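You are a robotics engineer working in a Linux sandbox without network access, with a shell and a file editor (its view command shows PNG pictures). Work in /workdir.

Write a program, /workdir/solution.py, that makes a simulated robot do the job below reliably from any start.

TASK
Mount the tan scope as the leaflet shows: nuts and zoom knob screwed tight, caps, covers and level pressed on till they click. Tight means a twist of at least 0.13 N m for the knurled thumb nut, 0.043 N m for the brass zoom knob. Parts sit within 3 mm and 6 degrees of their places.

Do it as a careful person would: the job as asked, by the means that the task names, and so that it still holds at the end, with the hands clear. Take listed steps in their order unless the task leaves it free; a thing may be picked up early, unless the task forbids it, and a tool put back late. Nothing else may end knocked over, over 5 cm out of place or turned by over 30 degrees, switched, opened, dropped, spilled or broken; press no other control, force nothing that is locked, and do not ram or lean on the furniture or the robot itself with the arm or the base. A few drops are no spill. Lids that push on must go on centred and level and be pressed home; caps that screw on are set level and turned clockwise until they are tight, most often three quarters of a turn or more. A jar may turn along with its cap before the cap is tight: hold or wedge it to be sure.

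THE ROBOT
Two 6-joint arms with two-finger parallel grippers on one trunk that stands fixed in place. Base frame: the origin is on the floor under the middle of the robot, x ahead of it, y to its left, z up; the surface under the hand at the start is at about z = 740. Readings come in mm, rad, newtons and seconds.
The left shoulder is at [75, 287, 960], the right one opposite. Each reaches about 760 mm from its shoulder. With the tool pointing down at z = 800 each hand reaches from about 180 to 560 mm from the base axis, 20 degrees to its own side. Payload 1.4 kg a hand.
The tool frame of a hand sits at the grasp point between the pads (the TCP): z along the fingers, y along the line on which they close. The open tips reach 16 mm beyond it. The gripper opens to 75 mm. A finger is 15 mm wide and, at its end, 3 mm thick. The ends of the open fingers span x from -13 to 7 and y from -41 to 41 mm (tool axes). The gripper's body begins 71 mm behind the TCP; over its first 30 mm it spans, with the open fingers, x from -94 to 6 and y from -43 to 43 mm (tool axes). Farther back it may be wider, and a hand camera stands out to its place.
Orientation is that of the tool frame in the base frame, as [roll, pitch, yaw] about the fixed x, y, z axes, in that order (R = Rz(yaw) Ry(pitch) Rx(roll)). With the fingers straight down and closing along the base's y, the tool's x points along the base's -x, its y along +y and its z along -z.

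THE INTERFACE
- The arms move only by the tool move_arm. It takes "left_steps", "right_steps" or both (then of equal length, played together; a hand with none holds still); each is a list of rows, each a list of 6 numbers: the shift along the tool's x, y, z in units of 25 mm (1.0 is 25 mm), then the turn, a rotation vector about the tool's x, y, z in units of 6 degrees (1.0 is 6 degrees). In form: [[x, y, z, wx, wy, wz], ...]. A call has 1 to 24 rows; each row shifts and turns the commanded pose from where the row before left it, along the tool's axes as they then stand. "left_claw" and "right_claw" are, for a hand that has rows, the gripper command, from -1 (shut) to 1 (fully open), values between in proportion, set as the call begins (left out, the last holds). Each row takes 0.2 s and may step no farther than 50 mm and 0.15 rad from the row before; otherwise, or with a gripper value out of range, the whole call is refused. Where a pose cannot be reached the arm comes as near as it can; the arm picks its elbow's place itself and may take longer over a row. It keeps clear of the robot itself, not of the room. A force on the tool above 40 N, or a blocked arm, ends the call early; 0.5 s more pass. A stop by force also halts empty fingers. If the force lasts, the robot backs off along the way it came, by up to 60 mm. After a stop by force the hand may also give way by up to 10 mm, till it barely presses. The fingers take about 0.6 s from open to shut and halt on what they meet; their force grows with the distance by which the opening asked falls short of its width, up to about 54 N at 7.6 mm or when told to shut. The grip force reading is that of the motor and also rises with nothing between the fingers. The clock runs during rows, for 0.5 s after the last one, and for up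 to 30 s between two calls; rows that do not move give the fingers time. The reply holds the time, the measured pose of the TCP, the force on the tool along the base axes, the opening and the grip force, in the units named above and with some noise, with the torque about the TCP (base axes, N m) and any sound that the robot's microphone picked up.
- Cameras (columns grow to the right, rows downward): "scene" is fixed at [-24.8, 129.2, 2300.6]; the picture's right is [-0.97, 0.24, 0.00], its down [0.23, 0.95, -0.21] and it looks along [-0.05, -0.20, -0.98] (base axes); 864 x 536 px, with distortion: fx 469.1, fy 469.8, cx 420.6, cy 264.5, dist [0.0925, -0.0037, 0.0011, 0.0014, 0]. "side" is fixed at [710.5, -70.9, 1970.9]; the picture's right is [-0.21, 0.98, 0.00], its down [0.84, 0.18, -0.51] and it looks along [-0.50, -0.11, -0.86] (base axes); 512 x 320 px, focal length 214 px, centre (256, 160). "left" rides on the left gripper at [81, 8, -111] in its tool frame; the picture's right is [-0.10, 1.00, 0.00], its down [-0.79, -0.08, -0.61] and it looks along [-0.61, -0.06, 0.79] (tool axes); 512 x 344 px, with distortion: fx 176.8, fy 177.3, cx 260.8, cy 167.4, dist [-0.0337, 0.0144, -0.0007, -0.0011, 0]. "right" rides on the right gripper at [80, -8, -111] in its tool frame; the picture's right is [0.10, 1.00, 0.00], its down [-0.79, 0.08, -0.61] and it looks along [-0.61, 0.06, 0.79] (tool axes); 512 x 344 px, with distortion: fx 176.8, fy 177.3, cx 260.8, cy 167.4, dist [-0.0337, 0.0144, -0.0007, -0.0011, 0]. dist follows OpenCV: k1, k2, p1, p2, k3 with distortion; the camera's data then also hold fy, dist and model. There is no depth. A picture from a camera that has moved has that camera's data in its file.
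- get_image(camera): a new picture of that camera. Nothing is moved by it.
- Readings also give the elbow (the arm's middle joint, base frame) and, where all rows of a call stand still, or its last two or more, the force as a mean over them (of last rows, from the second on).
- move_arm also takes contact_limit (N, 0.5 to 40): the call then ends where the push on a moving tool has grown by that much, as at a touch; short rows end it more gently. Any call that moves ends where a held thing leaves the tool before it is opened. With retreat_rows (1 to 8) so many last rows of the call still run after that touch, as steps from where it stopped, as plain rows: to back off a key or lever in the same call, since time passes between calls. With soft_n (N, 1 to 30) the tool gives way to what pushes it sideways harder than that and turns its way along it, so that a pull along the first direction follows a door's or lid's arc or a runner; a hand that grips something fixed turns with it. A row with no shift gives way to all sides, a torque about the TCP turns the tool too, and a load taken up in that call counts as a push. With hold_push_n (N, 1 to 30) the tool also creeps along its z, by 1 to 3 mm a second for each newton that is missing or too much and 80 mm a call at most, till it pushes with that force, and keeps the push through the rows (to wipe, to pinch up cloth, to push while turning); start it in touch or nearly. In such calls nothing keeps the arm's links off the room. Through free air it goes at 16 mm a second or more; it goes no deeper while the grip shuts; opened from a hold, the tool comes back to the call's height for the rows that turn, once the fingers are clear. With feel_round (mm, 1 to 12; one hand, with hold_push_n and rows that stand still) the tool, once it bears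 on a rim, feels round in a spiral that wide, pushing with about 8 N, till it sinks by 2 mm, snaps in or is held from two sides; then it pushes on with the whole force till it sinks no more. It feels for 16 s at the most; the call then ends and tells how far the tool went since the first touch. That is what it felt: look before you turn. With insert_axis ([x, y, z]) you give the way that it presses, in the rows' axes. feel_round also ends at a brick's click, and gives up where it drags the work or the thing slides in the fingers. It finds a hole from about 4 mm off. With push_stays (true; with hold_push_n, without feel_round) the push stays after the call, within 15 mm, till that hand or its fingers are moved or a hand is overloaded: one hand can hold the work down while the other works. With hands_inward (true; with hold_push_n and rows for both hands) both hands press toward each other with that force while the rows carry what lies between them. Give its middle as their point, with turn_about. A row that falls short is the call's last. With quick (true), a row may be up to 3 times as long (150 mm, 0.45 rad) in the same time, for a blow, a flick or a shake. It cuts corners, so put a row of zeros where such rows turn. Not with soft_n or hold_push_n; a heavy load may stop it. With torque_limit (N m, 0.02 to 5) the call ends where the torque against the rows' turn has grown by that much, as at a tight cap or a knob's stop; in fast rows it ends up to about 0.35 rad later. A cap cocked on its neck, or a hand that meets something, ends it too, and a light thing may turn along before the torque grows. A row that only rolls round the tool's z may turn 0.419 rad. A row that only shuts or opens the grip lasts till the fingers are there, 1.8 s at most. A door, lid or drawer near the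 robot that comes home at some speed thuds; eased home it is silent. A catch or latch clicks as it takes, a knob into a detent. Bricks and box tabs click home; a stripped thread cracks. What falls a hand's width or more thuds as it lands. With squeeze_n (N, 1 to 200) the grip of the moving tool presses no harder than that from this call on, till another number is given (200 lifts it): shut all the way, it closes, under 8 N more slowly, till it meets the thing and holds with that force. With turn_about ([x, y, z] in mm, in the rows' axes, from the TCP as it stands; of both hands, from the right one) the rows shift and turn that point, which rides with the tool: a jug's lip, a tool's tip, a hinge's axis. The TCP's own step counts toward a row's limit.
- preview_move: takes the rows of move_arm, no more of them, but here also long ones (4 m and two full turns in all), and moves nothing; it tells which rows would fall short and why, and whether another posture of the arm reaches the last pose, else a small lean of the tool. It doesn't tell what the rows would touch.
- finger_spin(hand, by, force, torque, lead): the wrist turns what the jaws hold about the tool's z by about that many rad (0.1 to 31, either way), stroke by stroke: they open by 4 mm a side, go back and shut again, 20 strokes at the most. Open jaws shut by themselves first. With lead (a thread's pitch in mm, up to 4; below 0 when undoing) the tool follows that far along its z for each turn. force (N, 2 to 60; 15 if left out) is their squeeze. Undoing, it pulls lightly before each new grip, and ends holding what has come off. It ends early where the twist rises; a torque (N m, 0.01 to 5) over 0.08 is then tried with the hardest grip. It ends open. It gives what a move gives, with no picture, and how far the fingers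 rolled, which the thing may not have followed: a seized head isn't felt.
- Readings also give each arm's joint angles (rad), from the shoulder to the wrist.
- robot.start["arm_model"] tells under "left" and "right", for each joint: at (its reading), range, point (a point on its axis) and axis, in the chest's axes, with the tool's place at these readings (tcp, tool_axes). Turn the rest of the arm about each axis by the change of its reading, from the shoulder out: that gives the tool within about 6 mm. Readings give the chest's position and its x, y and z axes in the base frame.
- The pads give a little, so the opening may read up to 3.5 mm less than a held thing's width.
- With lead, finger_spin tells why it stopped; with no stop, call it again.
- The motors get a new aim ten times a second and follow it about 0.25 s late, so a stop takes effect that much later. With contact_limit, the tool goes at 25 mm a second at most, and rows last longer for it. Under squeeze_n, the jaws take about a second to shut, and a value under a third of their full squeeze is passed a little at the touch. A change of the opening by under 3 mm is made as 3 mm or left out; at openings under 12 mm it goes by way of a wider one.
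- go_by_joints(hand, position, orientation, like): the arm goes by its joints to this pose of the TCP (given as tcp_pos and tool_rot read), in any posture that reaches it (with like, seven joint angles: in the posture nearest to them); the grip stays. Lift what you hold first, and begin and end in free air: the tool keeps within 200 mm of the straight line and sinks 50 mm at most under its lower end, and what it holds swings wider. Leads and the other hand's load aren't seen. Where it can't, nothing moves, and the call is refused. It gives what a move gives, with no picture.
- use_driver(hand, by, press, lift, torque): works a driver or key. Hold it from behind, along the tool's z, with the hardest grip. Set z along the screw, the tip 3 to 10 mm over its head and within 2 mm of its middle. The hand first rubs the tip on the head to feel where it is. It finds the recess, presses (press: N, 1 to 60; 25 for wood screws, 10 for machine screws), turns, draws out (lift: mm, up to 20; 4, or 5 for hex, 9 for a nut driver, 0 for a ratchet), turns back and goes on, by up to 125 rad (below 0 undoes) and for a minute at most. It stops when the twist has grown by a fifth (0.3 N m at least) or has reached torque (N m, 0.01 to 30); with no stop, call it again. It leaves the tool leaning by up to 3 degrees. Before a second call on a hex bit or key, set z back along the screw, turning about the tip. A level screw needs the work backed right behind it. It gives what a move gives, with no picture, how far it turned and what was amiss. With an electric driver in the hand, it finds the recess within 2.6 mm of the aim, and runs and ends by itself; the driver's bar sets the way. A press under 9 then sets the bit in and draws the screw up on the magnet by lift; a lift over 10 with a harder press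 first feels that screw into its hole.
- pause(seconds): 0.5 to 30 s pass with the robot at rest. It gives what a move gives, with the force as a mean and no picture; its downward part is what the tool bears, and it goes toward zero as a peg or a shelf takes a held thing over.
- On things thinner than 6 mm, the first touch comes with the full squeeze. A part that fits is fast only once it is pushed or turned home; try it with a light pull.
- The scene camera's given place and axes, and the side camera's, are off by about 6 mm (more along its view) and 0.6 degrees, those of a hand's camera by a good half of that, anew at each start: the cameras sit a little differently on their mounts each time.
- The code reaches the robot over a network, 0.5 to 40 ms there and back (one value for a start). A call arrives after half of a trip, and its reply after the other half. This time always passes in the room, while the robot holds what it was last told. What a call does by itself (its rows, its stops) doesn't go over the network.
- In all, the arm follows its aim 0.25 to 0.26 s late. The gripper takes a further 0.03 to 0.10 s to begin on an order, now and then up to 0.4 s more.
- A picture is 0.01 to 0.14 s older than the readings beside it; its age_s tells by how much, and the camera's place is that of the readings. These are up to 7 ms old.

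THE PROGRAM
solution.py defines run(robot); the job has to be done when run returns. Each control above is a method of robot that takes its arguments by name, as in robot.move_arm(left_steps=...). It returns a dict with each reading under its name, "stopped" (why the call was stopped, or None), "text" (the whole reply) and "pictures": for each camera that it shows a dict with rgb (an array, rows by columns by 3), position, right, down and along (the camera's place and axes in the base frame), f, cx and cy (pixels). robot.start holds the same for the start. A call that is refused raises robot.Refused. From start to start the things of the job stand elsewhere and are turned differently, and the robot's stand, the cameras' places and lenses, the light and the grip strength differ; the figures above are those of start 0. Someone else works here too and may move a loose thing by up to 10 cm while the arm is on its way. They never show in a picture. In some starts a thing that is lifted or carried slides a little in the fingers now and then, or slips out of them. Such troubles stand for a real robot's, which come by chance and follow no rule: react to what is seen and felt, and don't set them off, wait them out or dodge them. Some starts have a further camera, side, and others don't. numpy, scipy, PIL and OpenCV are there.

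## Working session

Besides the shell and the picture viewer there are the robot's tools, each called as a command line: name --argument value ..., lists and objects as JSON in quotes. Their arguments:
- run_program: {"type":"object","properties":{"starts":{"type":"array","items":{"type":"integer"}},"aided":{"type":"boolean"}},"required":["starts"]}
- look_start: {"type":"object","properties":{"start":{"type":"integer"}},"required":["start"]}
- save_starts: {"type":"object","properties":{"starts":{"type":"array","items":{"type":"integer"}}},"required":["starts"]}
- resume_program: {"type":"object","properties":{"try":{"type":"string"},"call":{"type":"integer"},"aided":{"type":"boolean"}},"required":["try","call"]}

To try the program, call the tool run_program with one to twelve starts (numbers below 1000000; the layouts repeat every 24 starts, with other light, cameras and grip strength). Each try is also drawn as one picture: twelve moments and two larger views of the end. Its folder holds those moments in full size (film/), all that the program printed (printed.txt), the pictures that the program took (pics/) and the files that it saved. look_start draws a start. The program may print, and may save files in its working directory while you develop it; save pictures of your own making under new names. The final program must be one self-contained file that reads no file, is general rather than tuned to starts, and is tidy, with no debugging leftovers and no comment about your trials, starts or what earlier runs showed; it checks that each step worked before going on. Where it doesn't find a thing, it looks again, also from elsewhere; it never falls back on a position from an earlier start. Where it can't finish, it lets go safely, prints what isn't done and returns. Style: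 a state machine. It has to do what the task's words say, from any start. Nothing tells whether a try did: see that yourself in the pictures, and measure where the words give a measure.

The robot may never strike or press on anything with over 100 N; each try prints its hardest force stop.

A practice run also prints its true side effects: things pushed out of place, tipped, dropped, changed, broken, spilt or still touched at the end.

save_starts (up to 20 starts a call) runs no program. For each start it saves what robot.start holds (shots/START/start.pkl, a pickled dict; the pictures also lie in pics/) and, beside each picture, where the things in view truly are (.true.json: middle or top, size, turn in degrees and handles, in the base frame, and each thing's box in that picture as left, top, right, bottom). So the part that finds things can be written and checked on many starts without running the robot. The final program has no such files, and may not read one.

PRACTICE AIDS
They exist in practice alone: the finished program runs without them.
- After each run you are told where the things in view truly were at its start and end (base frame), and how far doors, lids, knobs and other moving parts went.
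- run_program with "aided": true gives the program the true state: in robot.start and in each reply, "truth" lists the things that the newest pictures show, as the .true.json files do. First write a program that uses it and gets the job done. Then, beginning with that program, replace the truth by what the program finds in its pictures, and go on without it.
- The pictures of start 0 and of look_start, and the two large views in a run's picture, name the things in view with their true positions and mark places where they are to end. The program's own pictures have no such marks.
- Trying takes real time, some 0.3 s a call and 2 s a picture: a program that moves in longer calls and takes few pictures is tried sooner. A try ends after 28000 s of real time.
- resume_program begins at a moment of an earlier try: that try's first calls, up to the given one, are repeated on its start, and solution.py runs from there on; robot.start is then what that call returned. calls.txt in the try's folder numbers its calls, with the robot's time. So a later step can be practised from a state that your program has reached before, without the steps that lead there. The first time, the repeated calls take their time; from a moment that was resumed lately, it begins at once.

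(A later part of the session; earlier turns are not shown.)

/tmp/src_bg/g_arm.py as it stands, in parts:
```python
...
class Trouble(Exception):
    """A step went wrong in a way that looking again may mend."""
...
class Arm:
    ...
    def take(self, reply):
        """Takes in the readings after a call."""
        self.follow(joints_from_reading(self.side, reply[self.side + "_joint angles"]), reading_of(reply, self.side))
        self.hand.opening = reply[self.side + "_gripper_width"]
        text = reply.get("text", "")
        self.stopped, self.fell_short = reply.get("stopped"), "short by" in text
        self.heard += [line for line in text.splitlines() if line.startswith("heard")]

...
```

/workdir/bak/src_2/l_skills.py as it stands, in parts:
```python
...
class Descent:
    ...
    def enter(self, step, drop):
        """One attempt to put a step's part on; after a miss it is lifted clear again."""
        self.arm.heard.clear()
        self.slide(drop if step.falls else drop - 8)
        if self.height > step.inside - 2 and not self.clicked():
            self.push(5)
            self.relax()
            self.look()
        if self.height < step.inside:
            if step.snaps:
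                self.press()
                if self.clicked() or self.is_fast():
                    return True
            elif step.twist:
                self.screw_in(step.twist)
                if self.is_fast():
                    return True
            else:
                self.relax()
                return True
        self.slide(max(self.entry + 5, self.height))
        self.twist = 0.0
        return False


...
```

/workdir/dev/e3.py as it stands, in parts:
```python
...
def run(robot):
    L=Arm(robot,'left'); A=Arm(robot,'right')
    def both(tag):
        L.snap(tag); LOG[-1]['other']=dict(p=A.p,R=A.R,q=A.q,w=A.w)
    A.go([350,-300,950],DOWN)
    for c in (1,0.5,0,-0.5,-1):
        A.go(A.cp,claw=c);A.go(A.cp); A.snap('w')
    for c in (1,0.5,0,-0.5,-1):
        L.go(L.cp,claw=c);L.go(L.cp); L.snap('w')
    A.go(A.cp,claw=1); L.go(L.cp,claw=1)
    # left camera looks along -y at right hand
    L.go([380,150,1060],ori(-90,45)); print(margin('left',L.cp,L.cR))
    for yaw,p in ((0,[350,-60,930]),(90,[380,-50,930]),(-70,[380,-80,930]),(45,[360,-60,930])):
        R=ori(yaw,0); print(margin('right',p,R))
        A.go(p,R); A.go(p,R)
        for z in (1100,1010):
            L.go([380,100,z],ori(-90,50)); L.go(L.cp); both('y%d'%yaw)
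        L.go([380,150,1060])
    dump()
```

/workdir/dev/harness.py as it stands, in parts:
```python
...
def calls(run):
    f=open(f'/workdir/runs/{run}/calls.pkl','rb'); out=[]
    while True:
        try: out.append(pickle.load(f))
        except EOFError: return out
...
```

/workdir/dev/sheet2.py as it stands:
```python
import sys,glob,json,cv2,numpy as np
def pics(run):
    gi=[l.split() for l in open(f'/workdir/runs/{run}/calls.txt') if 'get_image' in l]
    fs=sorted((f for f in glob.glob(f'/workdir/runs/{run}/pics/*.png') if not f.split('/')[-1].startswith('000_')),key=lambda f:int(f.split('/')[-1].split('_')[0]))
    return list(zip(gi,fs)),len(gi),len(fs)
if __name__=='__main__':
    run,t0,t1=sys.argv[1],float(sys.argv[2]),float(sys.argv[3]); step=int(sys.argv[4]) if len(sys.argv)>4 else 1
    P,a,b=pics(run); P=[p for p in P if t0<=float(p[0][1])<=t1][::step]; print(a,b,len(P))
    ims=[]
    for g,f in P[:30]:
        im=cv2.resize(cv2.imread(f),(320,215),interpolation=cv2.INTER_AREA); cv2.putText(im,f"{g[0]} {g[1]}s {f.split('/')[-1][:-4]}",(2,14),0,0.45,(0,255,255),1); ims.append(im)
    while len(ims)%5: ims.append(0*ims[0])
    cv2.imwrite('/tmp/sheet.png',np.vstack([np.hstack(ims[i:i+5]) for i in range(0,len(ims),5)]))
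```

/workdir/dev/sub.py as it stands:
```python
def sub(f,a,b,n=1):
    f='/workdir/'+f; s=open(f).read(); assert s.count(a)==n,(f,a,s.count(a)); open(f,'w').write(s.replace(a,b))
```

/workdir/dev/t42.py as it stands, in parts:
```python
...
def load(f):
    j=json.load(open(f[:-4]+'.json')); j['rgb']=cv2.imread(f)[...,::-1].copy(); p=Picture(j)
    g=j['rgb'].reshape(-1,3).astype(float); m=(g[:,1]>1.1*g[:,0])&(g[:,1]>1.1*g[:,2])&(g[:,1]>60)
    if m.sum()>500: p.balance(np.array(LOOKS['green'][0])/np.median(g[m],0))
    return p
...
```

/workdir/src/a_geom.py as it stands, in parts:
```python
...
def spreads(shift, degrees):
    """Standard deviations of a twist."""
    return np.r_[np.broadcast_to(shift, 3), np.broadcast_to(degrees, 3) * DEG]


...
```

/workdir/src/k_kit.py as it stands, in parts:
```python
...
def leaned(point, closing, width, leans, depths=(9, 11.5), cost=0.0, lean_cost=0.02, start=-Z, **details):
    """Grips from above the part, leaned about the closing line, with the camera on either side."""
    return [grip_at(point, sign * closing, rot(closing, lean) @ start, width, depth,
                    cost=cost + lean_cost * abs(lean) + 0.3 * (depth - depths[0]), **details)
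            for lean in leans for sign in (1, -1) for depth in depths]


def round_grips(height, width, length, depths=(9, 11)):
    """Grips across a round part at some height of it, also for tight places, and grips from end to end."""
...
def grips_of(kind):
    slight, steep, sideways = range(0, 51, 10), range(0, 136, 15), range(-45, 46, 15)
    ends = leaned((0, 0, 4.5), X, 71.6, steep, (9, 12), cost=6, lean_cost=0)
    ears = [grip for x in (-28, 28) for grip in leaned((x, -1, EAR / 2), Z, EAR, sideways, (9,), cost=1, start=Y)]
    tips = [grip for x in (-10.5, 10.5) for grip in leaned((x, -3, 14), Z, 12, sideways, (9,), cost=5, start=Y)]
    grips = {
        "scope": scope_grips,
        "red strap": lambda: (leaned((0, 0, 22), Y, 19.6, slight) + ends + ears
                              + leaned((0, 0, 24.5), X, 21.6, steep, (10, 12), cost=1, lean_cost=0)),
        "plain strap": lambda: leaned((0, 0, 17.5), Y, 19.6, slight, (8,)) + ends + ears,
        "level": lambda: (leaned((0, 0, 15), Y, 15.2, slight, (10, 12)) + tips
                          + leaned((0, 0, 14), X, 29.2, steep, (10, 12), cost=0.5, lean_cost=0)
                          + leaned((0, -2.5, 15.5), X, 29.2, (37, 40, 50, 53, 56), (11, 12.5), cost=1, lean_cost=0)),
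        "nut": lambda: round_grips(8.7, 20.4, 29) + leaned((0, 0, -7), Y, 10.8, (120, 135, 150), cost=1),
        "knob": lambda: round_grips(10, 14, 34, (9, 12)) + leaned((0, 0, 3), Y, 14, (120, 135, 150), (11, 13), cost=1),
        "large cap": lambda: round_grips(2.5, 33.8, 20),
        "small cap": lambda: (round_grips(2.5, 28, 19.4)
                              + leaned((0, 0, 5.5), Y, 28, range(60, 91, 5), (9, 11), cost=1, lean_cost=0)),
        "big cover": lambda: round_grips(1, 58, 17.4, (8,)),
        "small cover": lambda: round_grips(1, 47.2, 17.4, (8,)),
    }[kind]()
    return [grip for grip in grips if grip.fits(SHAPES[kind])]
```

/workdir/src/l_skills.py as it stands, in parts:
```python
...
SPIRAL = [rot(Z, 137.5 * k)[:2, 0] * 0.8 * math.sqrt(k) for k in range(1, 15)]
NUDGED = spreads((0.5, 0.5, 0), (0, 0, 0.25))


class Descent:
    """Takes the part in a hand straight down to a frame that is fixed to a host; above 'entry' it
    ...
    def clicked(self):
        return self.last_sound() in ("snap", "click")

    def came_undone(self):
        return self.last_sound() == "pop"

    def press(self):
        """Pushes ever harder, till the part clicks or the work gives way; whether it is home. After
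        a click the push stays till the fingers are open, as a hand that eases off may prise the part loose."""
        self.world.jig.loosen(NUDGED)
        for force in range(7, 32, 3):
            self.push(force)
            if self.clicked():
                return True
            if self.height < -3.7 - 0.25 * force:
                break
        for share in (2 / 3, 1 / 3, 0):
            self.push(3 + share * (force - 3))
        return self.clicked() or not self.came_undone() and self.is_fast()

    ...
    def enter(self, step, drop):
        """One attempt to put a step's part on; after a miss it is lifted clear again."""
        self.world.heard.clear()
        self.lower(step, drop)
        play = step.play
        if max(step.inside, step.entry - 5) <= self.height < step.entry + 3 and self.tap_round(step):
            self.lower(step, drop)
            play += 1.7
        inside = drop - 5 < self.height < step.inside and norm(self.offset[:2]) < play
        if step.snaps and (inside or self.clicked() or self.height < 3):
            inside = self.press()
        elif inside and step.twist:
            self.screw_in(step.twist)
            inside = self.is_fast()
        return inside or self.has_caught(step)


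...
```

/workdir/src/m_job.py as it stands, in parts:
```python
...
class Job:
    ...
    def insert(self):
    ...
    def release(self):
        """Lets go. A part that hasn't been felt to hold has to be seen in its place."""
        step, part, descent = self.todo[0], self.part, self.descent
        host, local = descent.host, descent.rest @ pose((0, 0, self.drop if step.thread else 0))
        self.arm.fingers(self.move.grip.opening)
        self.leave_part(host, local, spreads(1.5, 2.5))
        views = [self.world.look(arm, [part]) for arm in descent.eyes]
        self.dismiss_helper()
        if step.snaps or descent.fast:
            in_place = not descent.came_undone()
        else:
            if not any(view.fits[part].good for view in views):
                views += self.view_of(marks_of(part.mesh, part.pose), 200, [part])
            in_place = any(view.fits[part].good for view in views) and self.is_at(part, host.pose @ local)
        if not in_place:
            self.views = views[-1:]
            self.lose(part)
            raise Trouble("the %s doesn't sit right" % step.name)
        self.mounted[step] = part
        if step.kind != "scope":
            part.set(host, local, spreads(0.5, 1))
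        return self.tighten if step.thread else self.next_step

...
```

```bash
cd /workdir; awk '/STATE insert small cover/{p=1} /STATE choose level/{p=0} p' runs/030_start105/log.txt | grep 'TROUBLE\|ENTER\|plan\|!\|cmd\|held' | grep -v 'stops so far' | cut -c1-100 | awk '/ENTER|!|held/ || / f [1-9]/ || /h -[5-9]/' | head -60;  awk '/STATE insert level/{p=1} p' runs/027_start21/log.txt | grep 'ENTER\|!\| f [1-9]\|TROUB' | cut -c1-150 | head -50
```

```text
    held [-0.6 -0.0 -1.4|0.0 0.1 0.1] 
   cmd 1262 h 10.0 f 5 off [-0.8  0.7  9.2] rot [ 0.1  0.8 -0.1] F [-1. -2.  3.] 
    held [-0.5 -0.0 -1.5|0.0 0.2 0.1] 
  ENTER small cover False aim [0. 0.] h 21.3
    held [-0.5 0.0 -1.6|0.0 0.1 0.1] 
   cmd 1309 h 10.7 f 5 off [-0.3 -0.6  9.9] rot [ 0.1  0.4 -0.3] F [3. 3. 1.] 
    held [-0.5 0.0 -1.7|0.0 0.2 0.1] 
  ENTER small cover False aim [0. 0.] h 19.2
    held [-0.4 0.0 -1.8|-0.0 0.1 0.1] 
   cmd 1352 h 10.8 f 5 off [-0.8 -0.4 10.2] rot [ 0.2  0.4 -0.3] F [-1.  1.  2.] 
    held [-0.3 0.0 -1.8|-0.0 0.1 0.2] 
  ENTER small cover False aim [ 0.1 -1.1] h 21.7
    held [-0.3 0.0 -1.9|-0.0 0.0 0.1] 
   cmd 1399 h 12.1 f 5 off [ 0.1  0.4 10.6] rot [ 0.6  0.5 -0.5] F [1. 1. 2.] 
    held [-0.2 0.0 -2.0|-0.0 -0.0 0.2] 
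   cmd 1417 h 6.3 f 5 off [-0.5  0.4  2.3] rot [-0.5  0.  -0.7] F [-2. -0.  3.] 
   cmd 1418 h 1.3 f 7 off [-0.7  0.9  2.3] rot [-0.1  0.2  0.7] F [-9. -6. 12.] 
   cmd 1419 h 1.3 f 10 off [-0.7  0.3  0.7] rot [-0.4  0.   0.6] F [-4.  0. 11.] 
   cmd 1420 h -0.3 f 13 off [-1.2  0.6 -0.8] rot [-0.3  0.3  0.8] F [-6. -1. 20.] 
   cmd 1421 h -1.8 f 16 off [-1.2  0.5 -2.1] rot [-0.5  0.4  0.9] F [-9. -6. 24.] 
   cmd 1422 h -2.0 f 19 off [-1.   0.3 -2.6] rot [-0.6  0.5  1.1] F [-13.  -1.  25.] 
   cmd 1423 h -2.0 f 22 off [-1.3  0.4 -4.1] rot [-0.8  0.6  0.9] F [-8. -3. 25.] 
   cmd 1424 h -2.0 f 25 off [-1.6  0.  -5.9] rot [-1.   0.9  0.4] F [-8. -1. 25.] 
   cmd 1425 h -2.0 f 28 off [-1.5  0.3 -6.5] rot [-1.1  1.   0.3] F [-9. -3. 28.] 
   cmd 1426 h -2.0 f 31 off [-2.8 -0.4  0. ] rot [0.4 0.8 1.8] F [-4.  0.  6.] 
   cmd 1427 h -1.0 f 21 off [-5.2  0.1 -7.6] rot [-0.9  1.9  0. ] F [-8.  2. 26.] 
   cmd 1428 h -2.0 f 12 off [-5.1  0.1 -5.9] rot [-0.5  1.6  0.3] F [-0. -0. 13.] 
   cmd 1429 h -2.0 f 3 off [-5.   0.2 -3.9] rot [ 0.1  1.3 -0. ] F [-1. -0.  4.] 
  ENTER small cover True aim [0.8 1.1] h -1.7
   cmd 1249 h 2.4 f 5 off [-1.  -1.2  3.1] rot [-0.1  0.   0.2] F [-4. -4.  9.] bel [ -2.4 -52.7  92.2] true [  2 -51  96] y89 t27
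   cmd 1253 h 3.2 f 7 off [-1.4 -0.5  3.3] rot [ 0.  -0.4  0.2] F [-3.  0. 15.] bel [ -2.9 -51.8  92.4] true [  2 -51  96] y89 t28
   cmd 1254 h 2.3 f 10 off [-2.4  0.1  1.9] rot [ 0.1 -0.1  0.4] F [-4. -1. 16.] bel [ -3.9 -51.3  91. ] true [  2 -51  96] y89 t27
   cmd 1255 h 0.9 f 13 off [-2.7 -0.4  0.9] rot [ 0.4 -0.3  0.3] F [-3.  1. 23.] bel [ -4.2 -51.9  90.1] true [  2 -51  96] y89 t28
   cmd 1256 h -0.1 f 16 off [-4.1 -2.3 -2.6] rot [-0.   0.   0.2] F [-4. -1. 25.] bel [ -5.5 -53.7  86.6] true [  2 -51  96] y89 t25
   cmd 1257 h -2.0 f 19 off [-5.6 -3.4 -7. ] rot [-0.6  0.7  0.2] F [-5. -0. 26.] bel [ -6.9 -54.8  82.1] true [  2 -51  95] y89 t25
   cmd 1258 h -2.0 f 22 off [-6.2 -3.7 -8.3] rot [-0.6  0.7  0.3] F [-5. -1. 28.] bel [ -7.5 -55.   80.8] true [  2 -51  95] y89 t25
   cmd 1259 h -2.0 f 25 off [-6.2 -4.3 -9.1] rot [-0.3  0.3  0.1] F [-2.  1. 32.] bel [ -7.5 -55.7  80. ] true [  2 -51  95] y89 t25
   cmd 1260 h -2.0 f 28 off [ -6.5  -4.3 -10.1] rot [-0.7  0.7  0.2] F [-4. -1. 36.] bel [ -7.7 -55.6  79. ] true [  2 -51  95] y89 t25
   cmd 1261 h -2.0 f 31 off [ -6.6  -4.7 -10.6] rot [-0.6  0.7  0.1] F [-3.  1. 37.] bel [ -7.9 -56.   78.5] true [  2 -51  95] y89 t25
   cmd 1262 h -2.0 f 21 off [-5.5 -3.7 -8.4] rot [-0.5  0.6 -0.1] F [-6. -1. 26.] bel [ -6.8 -55.   80.8] true [  3 -51  95] y89 t25
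   cmd 1263 h -2.0 f 12 off [-0.6 -0.8 -0.5] rot [-0.1 -0.5 -0. ] F [-7. -1. 23.] bel [ -2.1 -52.1  88.6] true [  3 -51  95] y89 t25
   cmd 1264 h -1.5 f 3 off [0.7 0.4 2.7] rot [ 0.3 -1.   0.3] F [-3.  0. 14.] bel [ -1.  -50.9  91.9] true [  3 -51  96] y89 t25
  ENTER level False aim [-0. -0.] h 16.6
   cmd 1284 h 1.1 f 7 off [-0.5 -2.2  1. ] rot [-0.5  0.1  0. ] F [-5. -3. 11.] bel [ -1.8 -53.5  90.1] true [  2 -51  95] y89 t23
   cmd 1285 h -0.0 f 10 off [-0.9 -2.6  0.3] rot [-0.3 -0.2  0.1] F [-3.  0. 18.] bel [ -2.3 -53.9  89.5] true [  2 -51  95] y89 t24
   cmd 1286 h -0.7 f 13 off [-1.7 -2.3 -1. ] rot [-0.5  0.1  0.1] F [-5. -1. 23.] bel [ -3.  -53.6  88.2] true [  2 -51  95] y89 t24
   cmd 1287 h -2.0 f 16 off [-3.8 -3.3 -3.5] rot [-0.8  0.4  0. ] F [-5. -1. 24.] bel [ -5.  -54.5  85.6] true [  1 -51  95] y89 t24
   cmd 1288 h -2.0 f 19 off [-5.4 -4.9 -6.5] rot [-1.   1.  -0.1] F [-4. -0. 25.] bel [ -6.6 -56.1  82.7] true [  1 -51  95] y89 t23
   cmd 1289 h -2.0 f 22 off [-7.4 -4.1 -9.1] rot [-0.8  1.2  0.1] F [-3. -2. 27.] bel [ -8.4 -55.4  80. ] true [  1 -51  95] y89 t24
   cmd 1290 h -2.0 f 25 off [ -7.7  -4.9 -10.5] rot [-1.   1.5  0.1] F [-7. -1. 30.] bel [ -8.7 -56.1  78.6] true [  1 -51  95] y89 t23
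   cmd 1291 h -2.0 f 17 off [-5.6 -4.2 -6.2] rot [-0.7  1.1 -0.3] F [-5. -1. 24.] bel [ -6.7 -55.5  82.9] true [  1 -51  95] y88 t23
   cmd 1292 h -2.0 f 10 off [-1.4 -2.2 -0.6] rot [-0.5 -0.  -0.3] F [-6. -2. 20.] bel [ -2.7 -53.4  88.6] true [  1 -51  95] y89 t23
   cmd 1293 h -1.6 f 3 off [-0.8 -1.   1.8] rot [-0.4 -0.1  0.2] F [-4.  0. 13.] bel [ -2.1 -52.3  91. ] true [  1 -51  95] y89 t23
  ENTER level False aim [-0.  0.] h 18.7
   cmd 1324 h 0.2 f 7 off [-0.6  0.5  0.8] rot [ 0.1 -0.   0.1] F [-3. -2. 10.] bel [ -1.8 -50.6  89.9] true [  0 -50  91] y91 t1
   ! 1325 right  ['heard: snap']
   cmd 1325 h -0.2 f 10 off [-0.9  0.4 -0.7] rot [0.1 0.2 0.1] F [-3. -1. 13.] bel [ -2.  -50.7  88.4] true [  0 -51  90] y91 t1
   cmd 1326 h -1.7 f 7 off [-0.1 -0.2 -0.5] rot [0.  0.1 0. ] F [ 1.  1. 15.] bel [ -1.3 -51.2  88.6] true [  0 -51  90] y91 t1
   cmd 1327 h -1.5 f 5 off [-0.3 -0.2 -0. ] rot [0.1 0.1 0. ] F [-3. -2. 11.] bel [ -1.5 -51.3  89.1] true [  0 -51  90] y91 t1
   cmd 1328 h -1.0 f 3 off [-0.2  0.   0.5] rot [ 0.1 -0.   0. ] F [-4. -3.  5.] bel [ -1.4 -51.1  89.6] true [  0 -51  90] y91 t1
  ENTER level True aim [ 0. -0.] h 0.5
```

```bash
cd /workdir; awk '/STATE insert small cover/{p=1} /STATE choose level/{p=0} p' runs/030_start105/log.txt | grep -i 'heard\|1426\|released\|STATE' | cut -c1-330; grep -n "small cover" runs/030_start105/log.txt | grep plan | cut -c1-200; for r in runs/030_start1*; do echo -n "$(grep -c "heard: snap" $r/log.txt)/$(grep -c "heard: pop" $r/log.txt) "; done; echo; awk '/STATE insert small cover/{p=1} /STATE choose level/{p=0} p' runs/030_start105/log.txt | grep 'cmd\|look' | sed -n '1,48p' | cut -c1-130
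```

```text
STATE insert small cover call 1246 t 1738 cpu 177
   ! 1426 left stopped in row 3 (left hand): the force on the tool passed its limit at 40 N (the readings are from after the  ['stops so far: 1, the hardest at 40 N']
   cmd 1426 h -2.0 f 31 off [-2.8 -0.4  0. ] rot [0.4 0.8 1.8] F [-4.  0.  6.] 
STATE release small cover call 1434 t 1929 cpu 181
  released small cover 
1358:  plan small cover [-60. 366.  24.] left Seat cost 3.6 (0.0 0.3 3.3) w 47.2 take z,x [ 0.01  0.02 -1.  ] [0.03 1.   0.02] leave [ 0.64 -0.01 -0.77] [ 0.02  1.   -0.  ] 0.2s
5/0 5/0 0/0 5/0 5/0 4/0 5/0 5/0 5/0 0/0 5/0 5/0 
   look 1251 left [-0.3 0.0 -0.0|-0.0 -0.0 0.0] board:0.85/39 scope:0.28/39 small cover:0.73/81 jig [-1.9 -0.4 0.8|-0.1 -0.2 0.6] 
   cmd 1257 h 15.2 f 0 off [-1.2  0.4 14.7] rot [-0.1 -0.  -0.2] F [-1. -1.  2.] 
   cmd 1258 h 12.8 f 0 off [-0.6  0.6 12.8] rot [0.  0.5 0. ] F [-2. -0.  2.] 
   cmd 1259 h 10.3 f 0 off [-0.8 -0.  11.6] rot [0.4 0.4 0.3] F [-1.  0.  2.] 
   cmd 1260 h 7.8 f 0 off [-0.9 -0.1 11.3] rot [0.7 0.5 0.4] F [-0.  0.  3.] 
   cmd 1261 h 5.4 f 0 off [-0.8  0.1 11. ] rot [1.2 0.5 0.6] F [-2. -1.  5.] 
   cmd 1262 h 10.0 f 5 off [-0.8  0.7  9.2] rot [ 0.1  0.8 -0.1] F [-1. -2.  3.] 
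   cmd 1263 h 8.2 f 0 off [-1.4 -0.  11.5] rot [0.3 0.3 0.4] F [ 1.  0. -1.] 
   look 1264 left [-0.1 0.0 0.2|-0.0 -0.0 0.0] board:0.87/40 scope:0.23/37 small cover:0.72/81 jig [-1.9 -0.4 0.8|-0.1 -0.2 0.6] 0
   cmd 1265 h 16.0 f 0 off [-0.7 -0.7 16.6] rot [0.  0.5 0.3] F [ 0.  1. -2.] 
   cmd 1266 h 5.5 f 0 off [-1.2 -1.  10.8] rot [1.2 0.6 0.7] F [0. 1. 4.] 
   cmd 1267 h 16.0 f 0 off [ 0.2 -2.2 16.1] rot [0.2 0.5 0.3] F [ 1.  1. -1.] 
   cmd 1268 h 5.5 f 0 off [ 0.1 -2.5 11.2] rot [1.2 0.4 0.6] F [-1. -2.  3.] 
   cmd 1269 h 16.0 f 0 off [ 0.5  0.6 17.6] rot [0.1 0.5 0.3] F [ 0. -1.  1.] 
   cmd 1270 h 5.5 f 0 off [ 0.4  0.  11. ] rot [1.3 0.5 0.6] F [-1. -2.  5.] 
   cmd 1271 h 16.0 f 0 off [-2.3  0.9 16.6] rot [0.2 0.6 0.3] F [ 1.  1. -1.] 
   cmd 1272 h 5.5 f 0 off [-2.9 -0.7 11.2] rot [1.1 0.3 0.6] F [-1. -2.  4.] 
   cmd 1273 h 16.0 f 0 off [-0.   0.1 16.7] rot [0.2 0.6 0.3] F [ 1.  3. -3.] 
   cmd 1274 h 5.5 f 0 off [ 0.2 -1.  11.3] rot [1.2 0.5 0.6] F [0. 0. 3.] 
   cmd 1275 h 16.0 f 0 off [-1.9  1.8 16.5] rot [0.2 0.5 0.3] F [ 1.  1. -2.] 
   cmd 1276 h 5.5 f 0 off [-1.6  1.2 11.1] rot [1.2 0.6 0.8] F [-1. -1.  3.] 
   cmd 1277 h 16.0 f 0 off [-1.6  0.7 12.8] rot [-0.9  1.1 -0.2] F [ 4.  6. -3.] 
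   cmd 1278 h 5.5 f 0 off [-1.2 -2.4 11.4] rot [1.3 0.4 0.7] F [-1.  0.  2.] 
   cmd 1279 h 16.0 f 0 off [ 1.4  2.  15.5] rot [0.2 0.5 0.3] F [ 0.  1. -1.] 
   cmd 1280 h 5.5 f 0 off [ 1.7  1.7 11.2] rot [1.1 0.4 0.6] F [-0. -1.  3.] 
   cmd 1281 h 16.0 f 0 off [-0.5  0.7 11.7] rot [-1.4 -0.1 -0.2] F [ 6.  7. -3.] 
   cmd 1282 h 5.5 f 0 off [-1.   0.8 10.3] rot [ 0.4 -0.   1.1] F [6. 6. 6.] 
   cmd 1283 h 16.0 f 0 off [ 0.6  0.6 12.8] rot [-1.2  0.6 -0.3] F [ 5.  6. -5.] 
   cmd 1284 h 5.5 f 0 off [-0.4  0.5 10.7] rot [0.5 0.5 0.7] F [5. 6. 4.] 
   cmd 1285 h 16.0 f 0 off [ 0.   3.9 18.2] rot [0.2 0.5 0.4] F [ 2.  1. -0.] 
   cmd 1286 h 5.5 f 0 off [ 0.2  3.6 11.4] rot [0.8 0.2 0.9] F [-1. -2.  5.] 
   cmd 1287 h 16.0 f 0 off [-1.1  0.7 11.9] rot [-1.5  0.  -0.3] F [10.  8. -3.] 
   cmd 1288 h 5.5 f 0 off [-2.4  0.7 11.3] rot [0.2 0.3 0.8] F [5. 6. 4.] 
   cmd 1289 h 16.0 f 0 off [ 1.9  0.9 17.9] rot [0.1 0.5 0.3] F [ 0.  0. -0.] 
   cmd 1290 h 5.5 f 0 off [ 1.   0.5 11.6] rot [1.1 0.2 0.8] F [-1.  0.  3.] 
   cmd 1291 h 16.0 f 0 off [-2.1  3.6 17.7] rot [-0.   0.3  0.3] F [ 1.  2. -3.] 
   cmd 1292 h 5.5 f 0 off [-2.9  3.5 11.5] rot [0.8 0.2 0.8] F [-1. -1.  4.] 
   cmd 1293 h 13.7 f 0 off [-2.8  4.1 13.4] rot [-0.2 -0.3  0.2] F [ 0. -2.  1.] 
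   cmd 1294 h 16.0 f 0 off [-2.   3.9 14.7] rot [-0.6 -0.7  0.3] F [ 3.  0. -2.] 
   cmd 1295 h 18.2 f 0 off [-2.5  3.5 17.3] rot [-0.1 -0.2  0.4] F [0. 0. 1.] 
   cmd 1296 h 20.5 f 0 off [-2.   3.8 21.3] rot [-0.1 -0.   0.2] F [ 3.  1. -3.] 
   look 1299 left [-0.7 -0.0 0.3|-0.1 0.1 -0.1] board:0.88/39 scope:0.23/39 small cover:0.71/83 jig [-1.9 -0.4 0.8|-0.1 -0.2 0.6] 
   cmd 1304 h 15.1 f 0 off [ 0.9 -0.5 15.1] rot [ 0.3  0.1 -0.1] F [-2. -0.  2.] 
   cmd 1305 h 12.7 f 0 off [ 0.1 -0.4 13. ] rot [ 0.  -0.1 -0.2] F [ 0. -1.  1.] 
   cmd 1306 h 10.2 f 0 off [-0.3 -0.9 12.9] rot [ 0.2 -0.2 -0. ] F [0. 1. 2.] 
   cmd 1307 h 7.7 f 0 off [-0.6 -1.  12. ] rot [ 0.7 -0.1  0.2] F [1. 2. 3.] 
   cmd 1308 h 5.3 f 0 off [-0.7 -0.8 11.7] rot [ 1.2 -0.2  0.4] F [-3. -2.  5.] 
   cmd 1309 h 10.7 f 5 off [-0.3 -0.6  9.9] rot [ 0.1  0.4 -0.3] F [3. 3. 1.] 
```

```bash
cd /workdir; grep 'is_at' runs/030_start105/log.txt | tail -13 | tr '\n' ';' | cut -c1-900; echo; grep -n 'STIFFNESS *=' -B2 -A2 src/*.py | cut -c1-160; ls runs/030_start105 | grep 'ck_1[12]'| tr '\n' ' '; grep -n 'look' runs/030_start105/log.txt | awk '$3>1225 && $3<1445' | cut -c1-150; python3 dev/sheet2.py 030_start105 1700 1945
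```

```text
  is_at scope True [-0.2 -0.2 -0.2] 0.2;  is_at red strap True [-0.  -0.6 -0.1] 0.1;  is_at plain strap True [-0.   0.6  0.2] 0.1;  is_at nut True [ 0.2 -0.3 -0. ] 0.8;  is_at nut True [0.5 0.1 0. ] 1.9;  is_at nut True [ 0.1 -0.1 -0.2] 0.6;  is_at nut True [ 0.  -0.1 -0.1] 0.2;  is_at knob True [ 0.3 -0.2 -1.2] 0.3;  is_at large cap True [ 0.5 -0.1  0.3] 0.5;  is_at small cap True [ 0.1 -0.3  0.1] 1.8;  is_at big cover True [ 0.4 -0.5  1.6] 0.4;  is_at small cover True [-0.3 -0.3  1.4] 1.9;  is_at level True [0.3 0.3 0.4] 0.4;

src/e_kinematics.py-9-LOWEST = np.array([-1.7, -1.53, 0.3, -1.53, -1.53, -2.05])
src/e_kinematics.py-10-HIGHEST = np.array([1.7, 2.05, 3.05, 1.53, 1.53, 2.05])
src/e_kinematics.py:11:STIFFNESS = 1000 * np.array([290.0, 290.0, 200.0, 16.0, 15.0, 8.0])  # N mm for each radian
src/e_kinematics.py-12-
src/e_kinematics.py-13-
ck_1103_recover.pkl ck_1128_choose.pkl ck_1137_carry.pkl ck_1140_assist.pkl ck_1149_insert.pkl ck_1173_choose.pkl ck_1183_carry.pkl ck_1185_assist.pkl ck_1195_insert.pkl ck_1224_choose.pkl ck_1234_carry.pkl ck_1236_assist.pkl ck_1246_insert.pkl 1360:   look 1227 left [-1.0 0.7 0.8|-0.2 -0.1 0.2] board:0.94/118 small cover:0.80/76 hand:0.93/82 jig [-2.2 -0.2 0.8|-0.1 -0.2 0.7] 0.2s
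1373:   look 1229 left [-0.6 -0.3 0.4|-0.0 0.0 -0.1] board:0.96/112 small cover:0.72/80 hand:0.89/83 jig [-2.2 -0.2 0.8|-0.1 -0.2 0.7] 0.1s
1376:   look 1234 left [-0.6 0.1 0.0|-0.1 -0.0 0.0] board:0.96/117 small cover:0.68/85 jig [-2.2 -0.2 0.8|-0.1 -0.2 0.7] 0.1s
1379:   look 1236 left [-0.2 -0.2 0.8|-0.1 -0.0 -0.0] board:0.88/39 scope:0.31/46 small cover:0.75/80 jig [-2.1 -0.2 0.8|-0.1 -0.2 0.7] 0.2s
1383:   look 1238 right [-0.5 0.3 0.3|-0.0 -0.1 0.2] jig:0.61/264 board:0.94/60 scope:0.66/180 red strap:0.64/59 plain strap:0.80/40 nut:0.71/30 nut:0
1385:   look 1241 right [-0.1 -0.3 -0.1|-0.0 -0.0 0.0] jig:0.60/280 board:0.92/55 scope:0.62/191 red strap:0.60/60 plain strap:0.76/36 nut:0.65/33 nut
1390:   look 1251 left [-0.3 0.0 -0.0|-0.0 -0.0 0.0] board:0.85/39 scope:0.28/39 small cover:0.73/81 jig [-1.9 -0.4 0.8|-0.1 -0.2 0.6] 0.2s
1400:   look 1264 left [-0.1 0.0 0.2|-0.0 -0.0 0.0] board:0.87/40 scope:0.23/37 small cover:0.72/81 jig [-1.9 -0.4 0.8|-0.1 -0.2 0.6] 0.2s
1436:   look 1299 left [-0.7 -0.0 0.3|-0.1 0.1 -0.1] board:0.88/39 scope:0.23/39 small cover:0.71/83 jig [-1.9 -0.4 0.8|-0.1 -0.2 0.6] 0.2s
1446:   look 1311 left [0.3 0.0 0.3|0.0 -0.1 -0.0] board:0.88/38 scope:0.20/36 small cover:0.72/82 jig [-1.9 -0.4 0.8|-0.1 -0.2 0.6] 0.2s
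1482:   look 1346 left [-0.4 -0.4 0.8|-0.1 0.1 -0.2] board:0.86/37 scope:0.27/38 small cover:0.71/83 jig [-2.0 -0.3 0.8|-0.1 -0.2 0.7] 0.2s
1492:   look 1354 left [0.4 -0.0 -0.1|0.0 -0.1 0.1] board:0.87/39 scope:0.22/36 small cover:0.67/90 jig [-2.0 -0.3 0.8|-0.1 -0.2 0.7] 0.2s
1528:   look 1389 left [-0.6 0.0 0.4|-0.1 0.1 -0.0] board:0.88/38 scope:0.24/42 small cover:0.73/78 jig [-2.0 -0.3 0.8|-0.1 -0.2 0.7] 0.2s
1537:   look 1401 left [0.7 0.0 0.5|-0.1 -0.1 0.2] board:0.86/39 scope:0.24/38 small cover:0.72/84 jig [-2.0 -0.3 0.8|-0.1 -0.2 0.7] 0.2s
1586:   look 1437 left [-0.3 1.5 -0.3|-0.1 0.0 -0.1] jig:0.29/26 board:0.77/43 scope:0.40/53 plain strap:0.62/13 knob:0.75/17 small cover:0.79/75 hand
1595:   look 1442 right [0.0 0.6 0.8|0.3 -0.2 -0.2] jig:0.60/185 board:0.95/78 stands:0.80/88 scope:0.84/54 red strap:0.72/74 nut:0.52/59 big cover:0.
1603:   look 1444 right [-0.2 -0.2 -0.2|0.0 -0.0 0.1] jig:0.53/133 board:0.97/66 stands:0.80/95 scope:0.77/61 red strap:0.70/19 nut:0.56/31 big cover:
254 254 16
```

View /tmp/sheet.png

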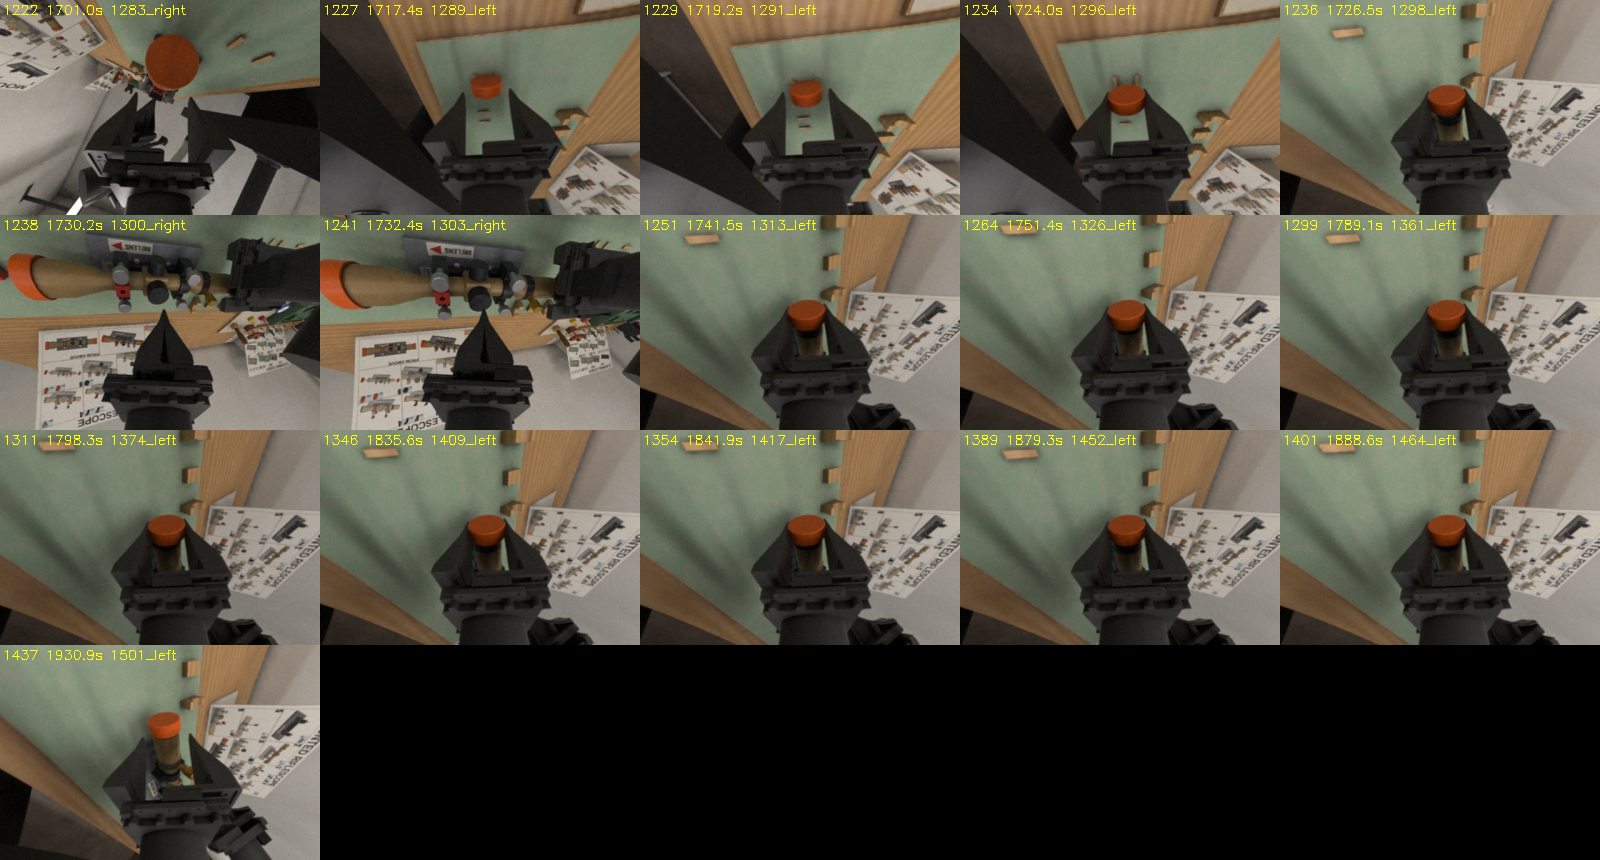

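```bash
cd /workdir; python3 - <<'E'
import pickle
f=open('runs/030_start105/calls.pkl','rb'); C=[]
while True:
    try: C.append(pickle.load(f))
    except EOFError: break
if len(C)==1: C=C[0]
print(len(C),type(C[0]))
for i,c in enumerate(C):
    s=repr(c)
    if 'heard' in s or 'force on the tool passed' in s:
        import re
        print(i,re.findall(r"heard[^\\]*|stopped in row[^\\]*",s)[:2])
E
sed -n 1,60p dev/harness.py | cut -c1-200
```

```text
1482 <class 'tuple'>
956 ['heard: snap", \'time_s\': 1411.0, \'left_tcp_pos\': [377.9, -25.6, 851.2], \'left_tool_rot\': [3.096, -0.051, -2.096], \'left_contact_force\': [2.5, -2.0, 7.4], \'left_torque\': [0.19, -0.08, 0.0], \'left_gripper_width\': 32.6, \'left_gripper_force\': 54.8, \'left_joint angles\': [0.681, 0.794, 0.0, 1.243, 1.141, 1.513, 1.724], \'left_elbow\': [222.2, 169.1, 1145.0], \'right_tcp_pos\': [281.5, -448.1, 1014.7], \'right_tool_rot\': [3.136, 0.216, 2.808], \'right_contact_force\': [-1.2, 0.6, 0.6], \'right_torque\': [0.01, 0.0, 0.05], \'right_gripper_width\': 26.5, \'right_gripper_force\': 0.2, \'right_joint angles\': [-0.586, -0.044, 0.0, 1.716, 1.262, 1.511, -0.246], \'right_elbow\': [67.1, -304.9, 1224.1], "left joints allow a turn about the tool\'s z of": [3.84, -0.175], \'chest position\': [-0.0, 0.1, 960.0], \'chest axes\': [[1.0, 0.0, 0.0001], [0.0, 1.0, 0.0], [-0.0001, 0.0, 1.0]], \'heard\': \'snap\', \'pictures\': {}})']
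1167 ['heard: snap", \'time_s\': 1636.6, \'left_tcp_pos\': [348.7, -22.5, 806.4], \'left_tool_rot\': [2.092, -0.148, 0.265], \'left_contact_force\': [-12.2, 10.7, 7.6], \'left_torque\': [0.03, -0.06, 0.09], \'left_gripper_width\': 26.9, \'left_gripper_force\': 54.6, \'left_joint angles\': [0.787, 0.648, 0.0, 2.585, -1.103, 1.197, -1.965], \'left_elbow\': [186.0, 173.0, 1170.9], \'right_tcp_pos\': [404.2, -78.2, 862.9], \'right_tool_rot\': [3.117, 0.295, -2.423], \'right_contact_force\': [-1.1, -1.0, 19.6], \'right_torque\': [-0.08, 0.07, 0.0], \'right_gripper_width\': 0.0, \'right_gripper_force\': 42.5, \'right_joint angles\': [0.56, 0.497, 0.0, 1.662, 0.693, 1.501, -0.152], \'right_elbow\': [183.9, -222.0, 1192.0], "left joints allow a turn about the tool\'s z of": [0.0, -4.014], \'chest position\': [-0.7, 0.3, 960.0], \'chest axes\': [[1.0, 0.0, 0.0006], [0.0, 1.0, -0.0003], [-0.0006, 0.0003, 1.0]], \'heard\': \'snap\', \'pictures\': {}})']
1219 ['heard: snap", \'time_s\': 1698.8, \'left_tcp_pos\': [377.5, -18.2, 863.1], \'left_tool_rot\': [-3.135, 0.223, 2.449], \'left_contact_force\': [-0.4, 1.4, 24.1], \'left_torque\': [-0.06, -0.11, 0.01], \'left_gripper_width\': 0.0, \'left_gripper_force\': 33.6, \'left_joint angles\': [0.784, 0.712, 0.0, 1.309, 0.897, 1.585, 0.089], \'left_elbow\': [196.1, 163.9, 1160.0], \'right_tcp_pos\': [377.6, -186.4, 821.1], \'right_tool_rot\': [-2.67, 0.67, -1.256], \'right_contact_force\': [-1.0, -15.3, -5.7], \'right_torque\': [-0.08, -0.11, 0.07], \'right_gripper_width\': 56.4, \'right_gripper_force\': 54.6, \'right_joint angles\': [0.134, 0.176, 0.0, 2.482, 0.023, 0.895, -1.421], \'right_elbow\': [126.1, -290.9, 1220.1], "right joints allow a turn about the tool\'s z of": [3.665, -0.524], \'chest position\': [-0.3, -0.2, 960.0], \'chest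 axes\': [[1.0, 0.0, 0.0002], [0.0, 1.0, 0.0004], [-0.0002, -0.0004, 1.0]], \'heard\': \'snap\', \'pictures\': {}})']
1426 ['stopped in row 3 (left hand): the force on the tool passed its limit at 40 N (the readings are from after the stop); the commanded pose is now the measured one\', \'text\': "time_s: 1915.8', 'stopped in row 3 (left hand): the force on the tool passed its limit at 40 N (the readings are from after the stop); the commanded pose is now the measured one", \'time_s\': 1915.8, \'left_tcp_pos\': [374.7, 136.4, 808.8], \'left_tool_rot\': [2.504, -0.026, 1.594], \'left_contact_force\': [-4.2, 6.3, -0.3], \'left_torque\': [-1.3, -1.15, -1.12], \'left_gripper_width\': 45.6, \'left_gripper_force\': 54.6, \'left_joint angles\': [0.777, 0.37, 0.0, 2.347, -0.037, 2.028, -0.888], \'left_elbow\': [141.9, 219.0, 1206.1], \'right_tcp_pos\': [374.4, -27.1, 871.7], \'right_tool_rot\': [2.813, 0.282, -3.133], \'right_contact_force\': [0.0, -2.8, 7.2], \'right_torque\': [0.04, 0.04, 0.02], \'right_gripper_width\': 0.0, \'right_gripper_force\': 42.0, \'right_joint angles\': [0.611, 0.394, 0.0, 1.827, 0.504, 1.454, 0.579], \'right_elbow\': [159.9, -230.0, 1204.2], "left joints allow a turn about the tool\'s z of": [1.047, -3.142], \'chest position\': [-0.2, 0.0, 959.9], \'chest axes\': [[1.0, -0.0001, 0.0003], [0.0001, 1.0, -0.0002], [-0.0003, 0.0002, 1.0]], \'stops so far\': \'1, the hardest at 40 N\', \'stopped in row 3 (left hand)\': \'the force on the tool passed its limit at 40 N (the readings are from after the stop); the commanded pose is now the measured one\', \'pictures\': {}})']
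1467 ['heard: snap', "heard': 'snap', 'stops so far': '1, the hardest at 40 N', 'pictures': {}})"]
# development harness: logging, checkpoints, truth helpers
import pickle, sys, time, os, json, glob, traceback
np.set_printoptions(precision=2, suppress=True, linewidth=200)
LOGF=None; CAP=2300
def log(*a):
    global LOGF
    if LOGF is None: LOGF=open('log.txt','a')
    print(*a,file=LOGF,flush=True)
class Rec:
    "wraps the robot: counts and stores calls"
    def __init__(s,robot,n=0): s.r=robot; s.start=robot.start; s.Refused=robot.Refused; s.n=n; s.truth=robot.start.get('truth'); s.f=open('calls.pkl','ab'); s.t=robot.start.get('time_s',0); s.put('sta
    def put(s,name,kw,d):
        d=dict(d)
        if name=='start' and 'pictures' in d: d['pictures']={k:v for k,v in d['pictures'].items() if k in('left','right')}
        elif d.get('pictures'): d['pictures']={k:{a:b for a,b in v.items() if a!='rgb'} for k,v in d['pictures'].items()}
        pickle.dump((s.n,name,kw,d),s.f); s.f.flush()
    def __getattr__(s,name):
        if name.startswith('__'): raise AttributeError(name)
        def call(**kw):
            if s.n>CAP: raise SystemError('call cap')
            s.n+=1; d=getattr(s.r,name)(**kw); s.put(name,kw,d); s.t=d.get('time_s',s.t)
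            if d.get('truth'): s.truth=d['truth']
            if 'time_s' in d: s.last=d
            return d
        return call
    def __reduce__(s): return (int,(s.n,))
def calls(run):
    f=open(f'/workdir/runs/{run}/calls.pkl','rb'); out=[]
    while True:
        try: out.append(pickle.load(f))
        except EOFError: return out
import io
class _P(pickle.Pickler):
    def persistent_id(s,o):
        if isinstance(o,type) and o.__name__ in globals() and globals()[o.__name__] is o and o.__module__==__name__: return o.__name__
class _U(pickle.Unpickler):
    def persistent_load(s,p): return globals()[p]
def dumps(o): b=io.BytesIO(); _P(b).dump(o); return b.getvalue()
def loads(b): return _U(io.BytesIO(b)).load()
def checkpoint(rec,obj,tag):
    open(f'ck_{tag}.pkl','wb').write(dumps((rec.n,obj))); log('CK',tag,'call',rec.n,'t',rec.t)
def restore(robot,run,tag):
    n,obj=loads(open(glob.glob(f'/workdir/runs/{run}*/ck_{tag}.pkl')[0],'rb').read())
    rec=Rec(robot,n); w=getattr(obj,'world',obj)
    for a in w.arms: a.robot=rec
    return rec,obj
TN={'tan scope':'scope','plain ring strap':'plain strap','ring strap with red seat':'red strap','knurled thumb nut':'nut','red spirit level':'level','brass zoom knob':'knob','large turret cap':'large 
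def alltruth(start):
    seen={}
    for f in glob.glob(f'/workdir/shots/{start%24}/pics/*.true.json'):
        for t in json.load(open(f))['things']: seen[(t['name'],tuple(t['centre']))]=t
    return [seen[k] for k in sorted(seen)]
def truth_pose(t):
    n,c,yaw=TN.get(t['name']),np.array(t['centre']),t['yaw']
    if n=='scope': return pose([c[0]+.3,c[1]+.3,786.4])
    if n in('plain strap','red strap','level') and t['tilt']>60: return pose(c,rot(Z,yaw+90)@rot(X,90))@pose(-SHAPES[n].centre)
    if n=='large cap' and t['tilt']>60: return pose(c,rot(Z,yaw)@rot(X,90))
    if n=='plain strap': return pose(c-[0,0,10],rot(Z,yaw+90))
    if n=='red strap': return pose(c-[0,0,13.3],rot(Z,yaw+90))
    if n=='level': return pose(c-[0,0,9.3],rot(Z,yaw+90))
```

```bash
cd /workdir; cat runs/0[23]*/log.txt | grep '^   ! ' | sed 's/^   ! [0-9]* [a-z]* //; s/[0-9]\+/N/g; s/left hand/X hand/; s/right hand/X hand/' | cut -c1-120 | grep -v 'heard\|^ \[.stops so far\|twist\|torque' | sort | uniq -c | sort -rn | head -12; grep -h -B2 -A3 'slipped\|lost' runs/0[23]*/log.txt | grep -A3 -B1 '^   ! .*stopped' | cut -c1-170 | head -40; sed -n '1200,1228p' runs/032_start118/calls.txt | tr '\n' ';'
```

```text
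     16 stopped in row N (X hand): the held thing left the tool; the commanded pose is now the measured one []
      2 stopped in row N (X hand): the force on the tool passed its limit at N N (the readings are from after the  ['stops so fa
   fingers 149 0 -> 28.2 54.9
   ! 150 right stopped in row 4 (right hand): the held thing left the tool; the commanded pose is now the measured one []
TROUBLE grasp the nut slipped out
STATE recover far right nut call 150 t 185 cpu 41
   fingers 151 12.0 -> 12.0 0.1
--
   fingers 68 0 -> 21.6 57.3
   ! 69 right stopped in row 4 (right hand): the held thing left the tool; the commanded pose is now the measured one []
TROUBLE grasp the red strap slipped out
STATE recover red strap call 69 t 106 cpu 47
   fingers 70 12.0 -> 12.0 0.1
--
   fingers 414 0 -> 28.3 51.2
   ! 415 right stopped in row 4 (right hand): the held thing left the tool; the commanded pose is now the measured one []
TROUBLE grasp the nut slipped out
STATE recover near right nut call 415 t 617 cpu 71
   fingers 416 12.0 -> 12.0 0.0
--
   fingers 613 0 -> 19.2 54.3
   ! 614 right stopped in row 4 (right hand): the held thing left the tool; the commanded pose is now the measured one []
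TROUBLE grasp the nut slipped out
STATE recover near left nut call 614 t 942 cpu 104
   fingers 615 12.0 -> 12.0 0.2
--
   fingers 18 0 -> 49.7 50.9
   ! 19 left stopped in row 4 (left hand): the held thing left the tool; the commanded pose is now the measured one []
TROUBLE grasp the scope slipped out
STATE recover scope call 19 t 58 cpu 71
   fingers 20 35.2 -> 35.4 0.1
1200 1710.8 s move_arm;1201 1711.5 s move_arm;1202 1712.3 s move_arm;1203 1713.0 s move_arm;1204 1714.5 s move_arm;1205 1716.3 s move_arm;1206 1716.3 s get_image;1207 1718.9 s move_arm;1208 1720.2 s move_arm;1209 1721.5 s move_arm;1210 1723.0 s move_arm;1211 1724.3 s move_arm;1212 1725.7 s move_arm;1213 1727.0 s move_arm;1214 1727.7 s move_arm;1215 1731.8 s move_arm;1216 1735.7 s move_arm;1217 1737.9 s move_arm;1218 1740.6 s move_arm;1219 1743.3 s move_arm;1220 1744.7 s move_arm;1221 1745.4 s move_arm;1222 1747.0 s move_arm;1223 1747.9 s move_arm;1224 1749.2 s move_arm;1225 1749.3 s get_image;1226 1753.7 s move_arm;1227 1757.8 s move_arm;1228 1761.6 s move_arm;
```

```bash
cd /workdir; export OMP_NUM_THREADS=1; grep -h -A1 'held thing left' runs/0[23]*/log.txt | grep -v 'held thing\|^--' | cut -c1-60 | sed 's/[0-9.]\+/N/g' | sort | uniq -c; cat dev/sub.py dev/mk.sh; python3 - <<'E'
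import sys; sys.path.insert(0,'dev')
from sub import sub
sub('src/k_kit.py','''(round_grips(2.5, 28, 19.4)
                              + leaned((0, 0, 5.5), Y, 28, range(60, 91, 5), (9, 11), cost=1, lean_cost=0)),''',
'''(round_grips(3, 28, 19.4)
                              + leaned((0, 0, 7), Y, 28, range(55, 91, 5), (9, 11), cost=0.5, lean_cost=0)),''')
sub('src/g_arm.py','''        self.heard += [line''','''        if "left the tool" in text:
            self.held_width = math.inf
        self.heard += [line''')
sub('src/l_skills.py','''NUDGED = spreads((0.5, 0.5, 0), (0, 0, 0.25))
''','''NUDGED = spreads((0.5, 0.5, 0), (0, 0, 0.25))
# Forces and twists to press with. A twist to and fro breaks the friction of a part that sits a little cocked.
PRESSES = [(force, 0) for force in range(7, 26, 3)] + [(25, 2), (25, -2), (25, 2), (28, -2), (28, 2), (28, 0)]
''')
sub('src/l_skills.py','''        for force in range(7, 32, 3):
''','''        for force, self.twist in PRESSES:
''')
sub('src/l_skills.py','''        for share in (2 / 3, 1 / 3, 0):
''','''        self.twist = 0
        for share in (2 / 3, 1 / 3, 0):
''')
sub('src/l_skills.py','''            inside = self.press()
''','''            inside = self.press()
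            if step.braces and not inside:
                # Each press in vain shifts the work, so the next one gets another grip.
                raise Trouble("the %s doesn't click" % step.name)
''')
sub('src/m_job.py','''        if step.snaps or descent.fast:
            in_place = not descent.came_undone()
        else:
''','''        in_place = descent.clicked() if step.snaps else descent.fast
        if not in_place and not descent.came_undone():
''')
sub('src/m_job.py','''        """Lets go. A part that hasn't been felt to hold has to be seen in its place."""''','''        """Lets go. A part that has neither clicked nor caught on its thread has to be seen in its place."""''')
sub('src/m_job.py','''        self.mounted[step] = part
        if step.kind''','''        if step.snaps and not descent.clicked():
            print("Sits fast, but no click was heard:", step.name)
        self.mounted[step] = part
        if step.kind''')
E
grep -n "RESUME" dev/*.py | head -3
```

```text
      1    fingers N N -> N N
      7 TROUBLE carry the left arm was stopped on its way
      3 TROUBLE carry the right arm was stopped on its way
      3 TROUBLE grasp the nut slipped out
      1 TROUBLE grasp the red strap slipped out
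      1 TROUBLE grasp the scope slipped out
      2 TROUBLE set_aside the left arm was stopped on its way
      2 TROUBLE set_aside the right arm was stopped on its way
def sub(f,a,b,n=1):
    f='/workdir/'+f; s=open(f).read(); assert s.count(a)==n,(f,a,s.count(a)); open(f,'w').write(s.replace(a,b))
#!/bin/bash
# mk.sh experiment.py : build solution.py from src + harness + experiment
cd /workdir; cat src/?_*.py dev/harness.py "$@" > solution.py; python3 -c "import ast;ast.parse(open('/workdir/solution.py').read())"
dev/cfg.py:1:RESUME=('023_start1',587)
dev/wrap.py:2:RESUME=None
dev/wrap.py:108:    if RESUME:
```

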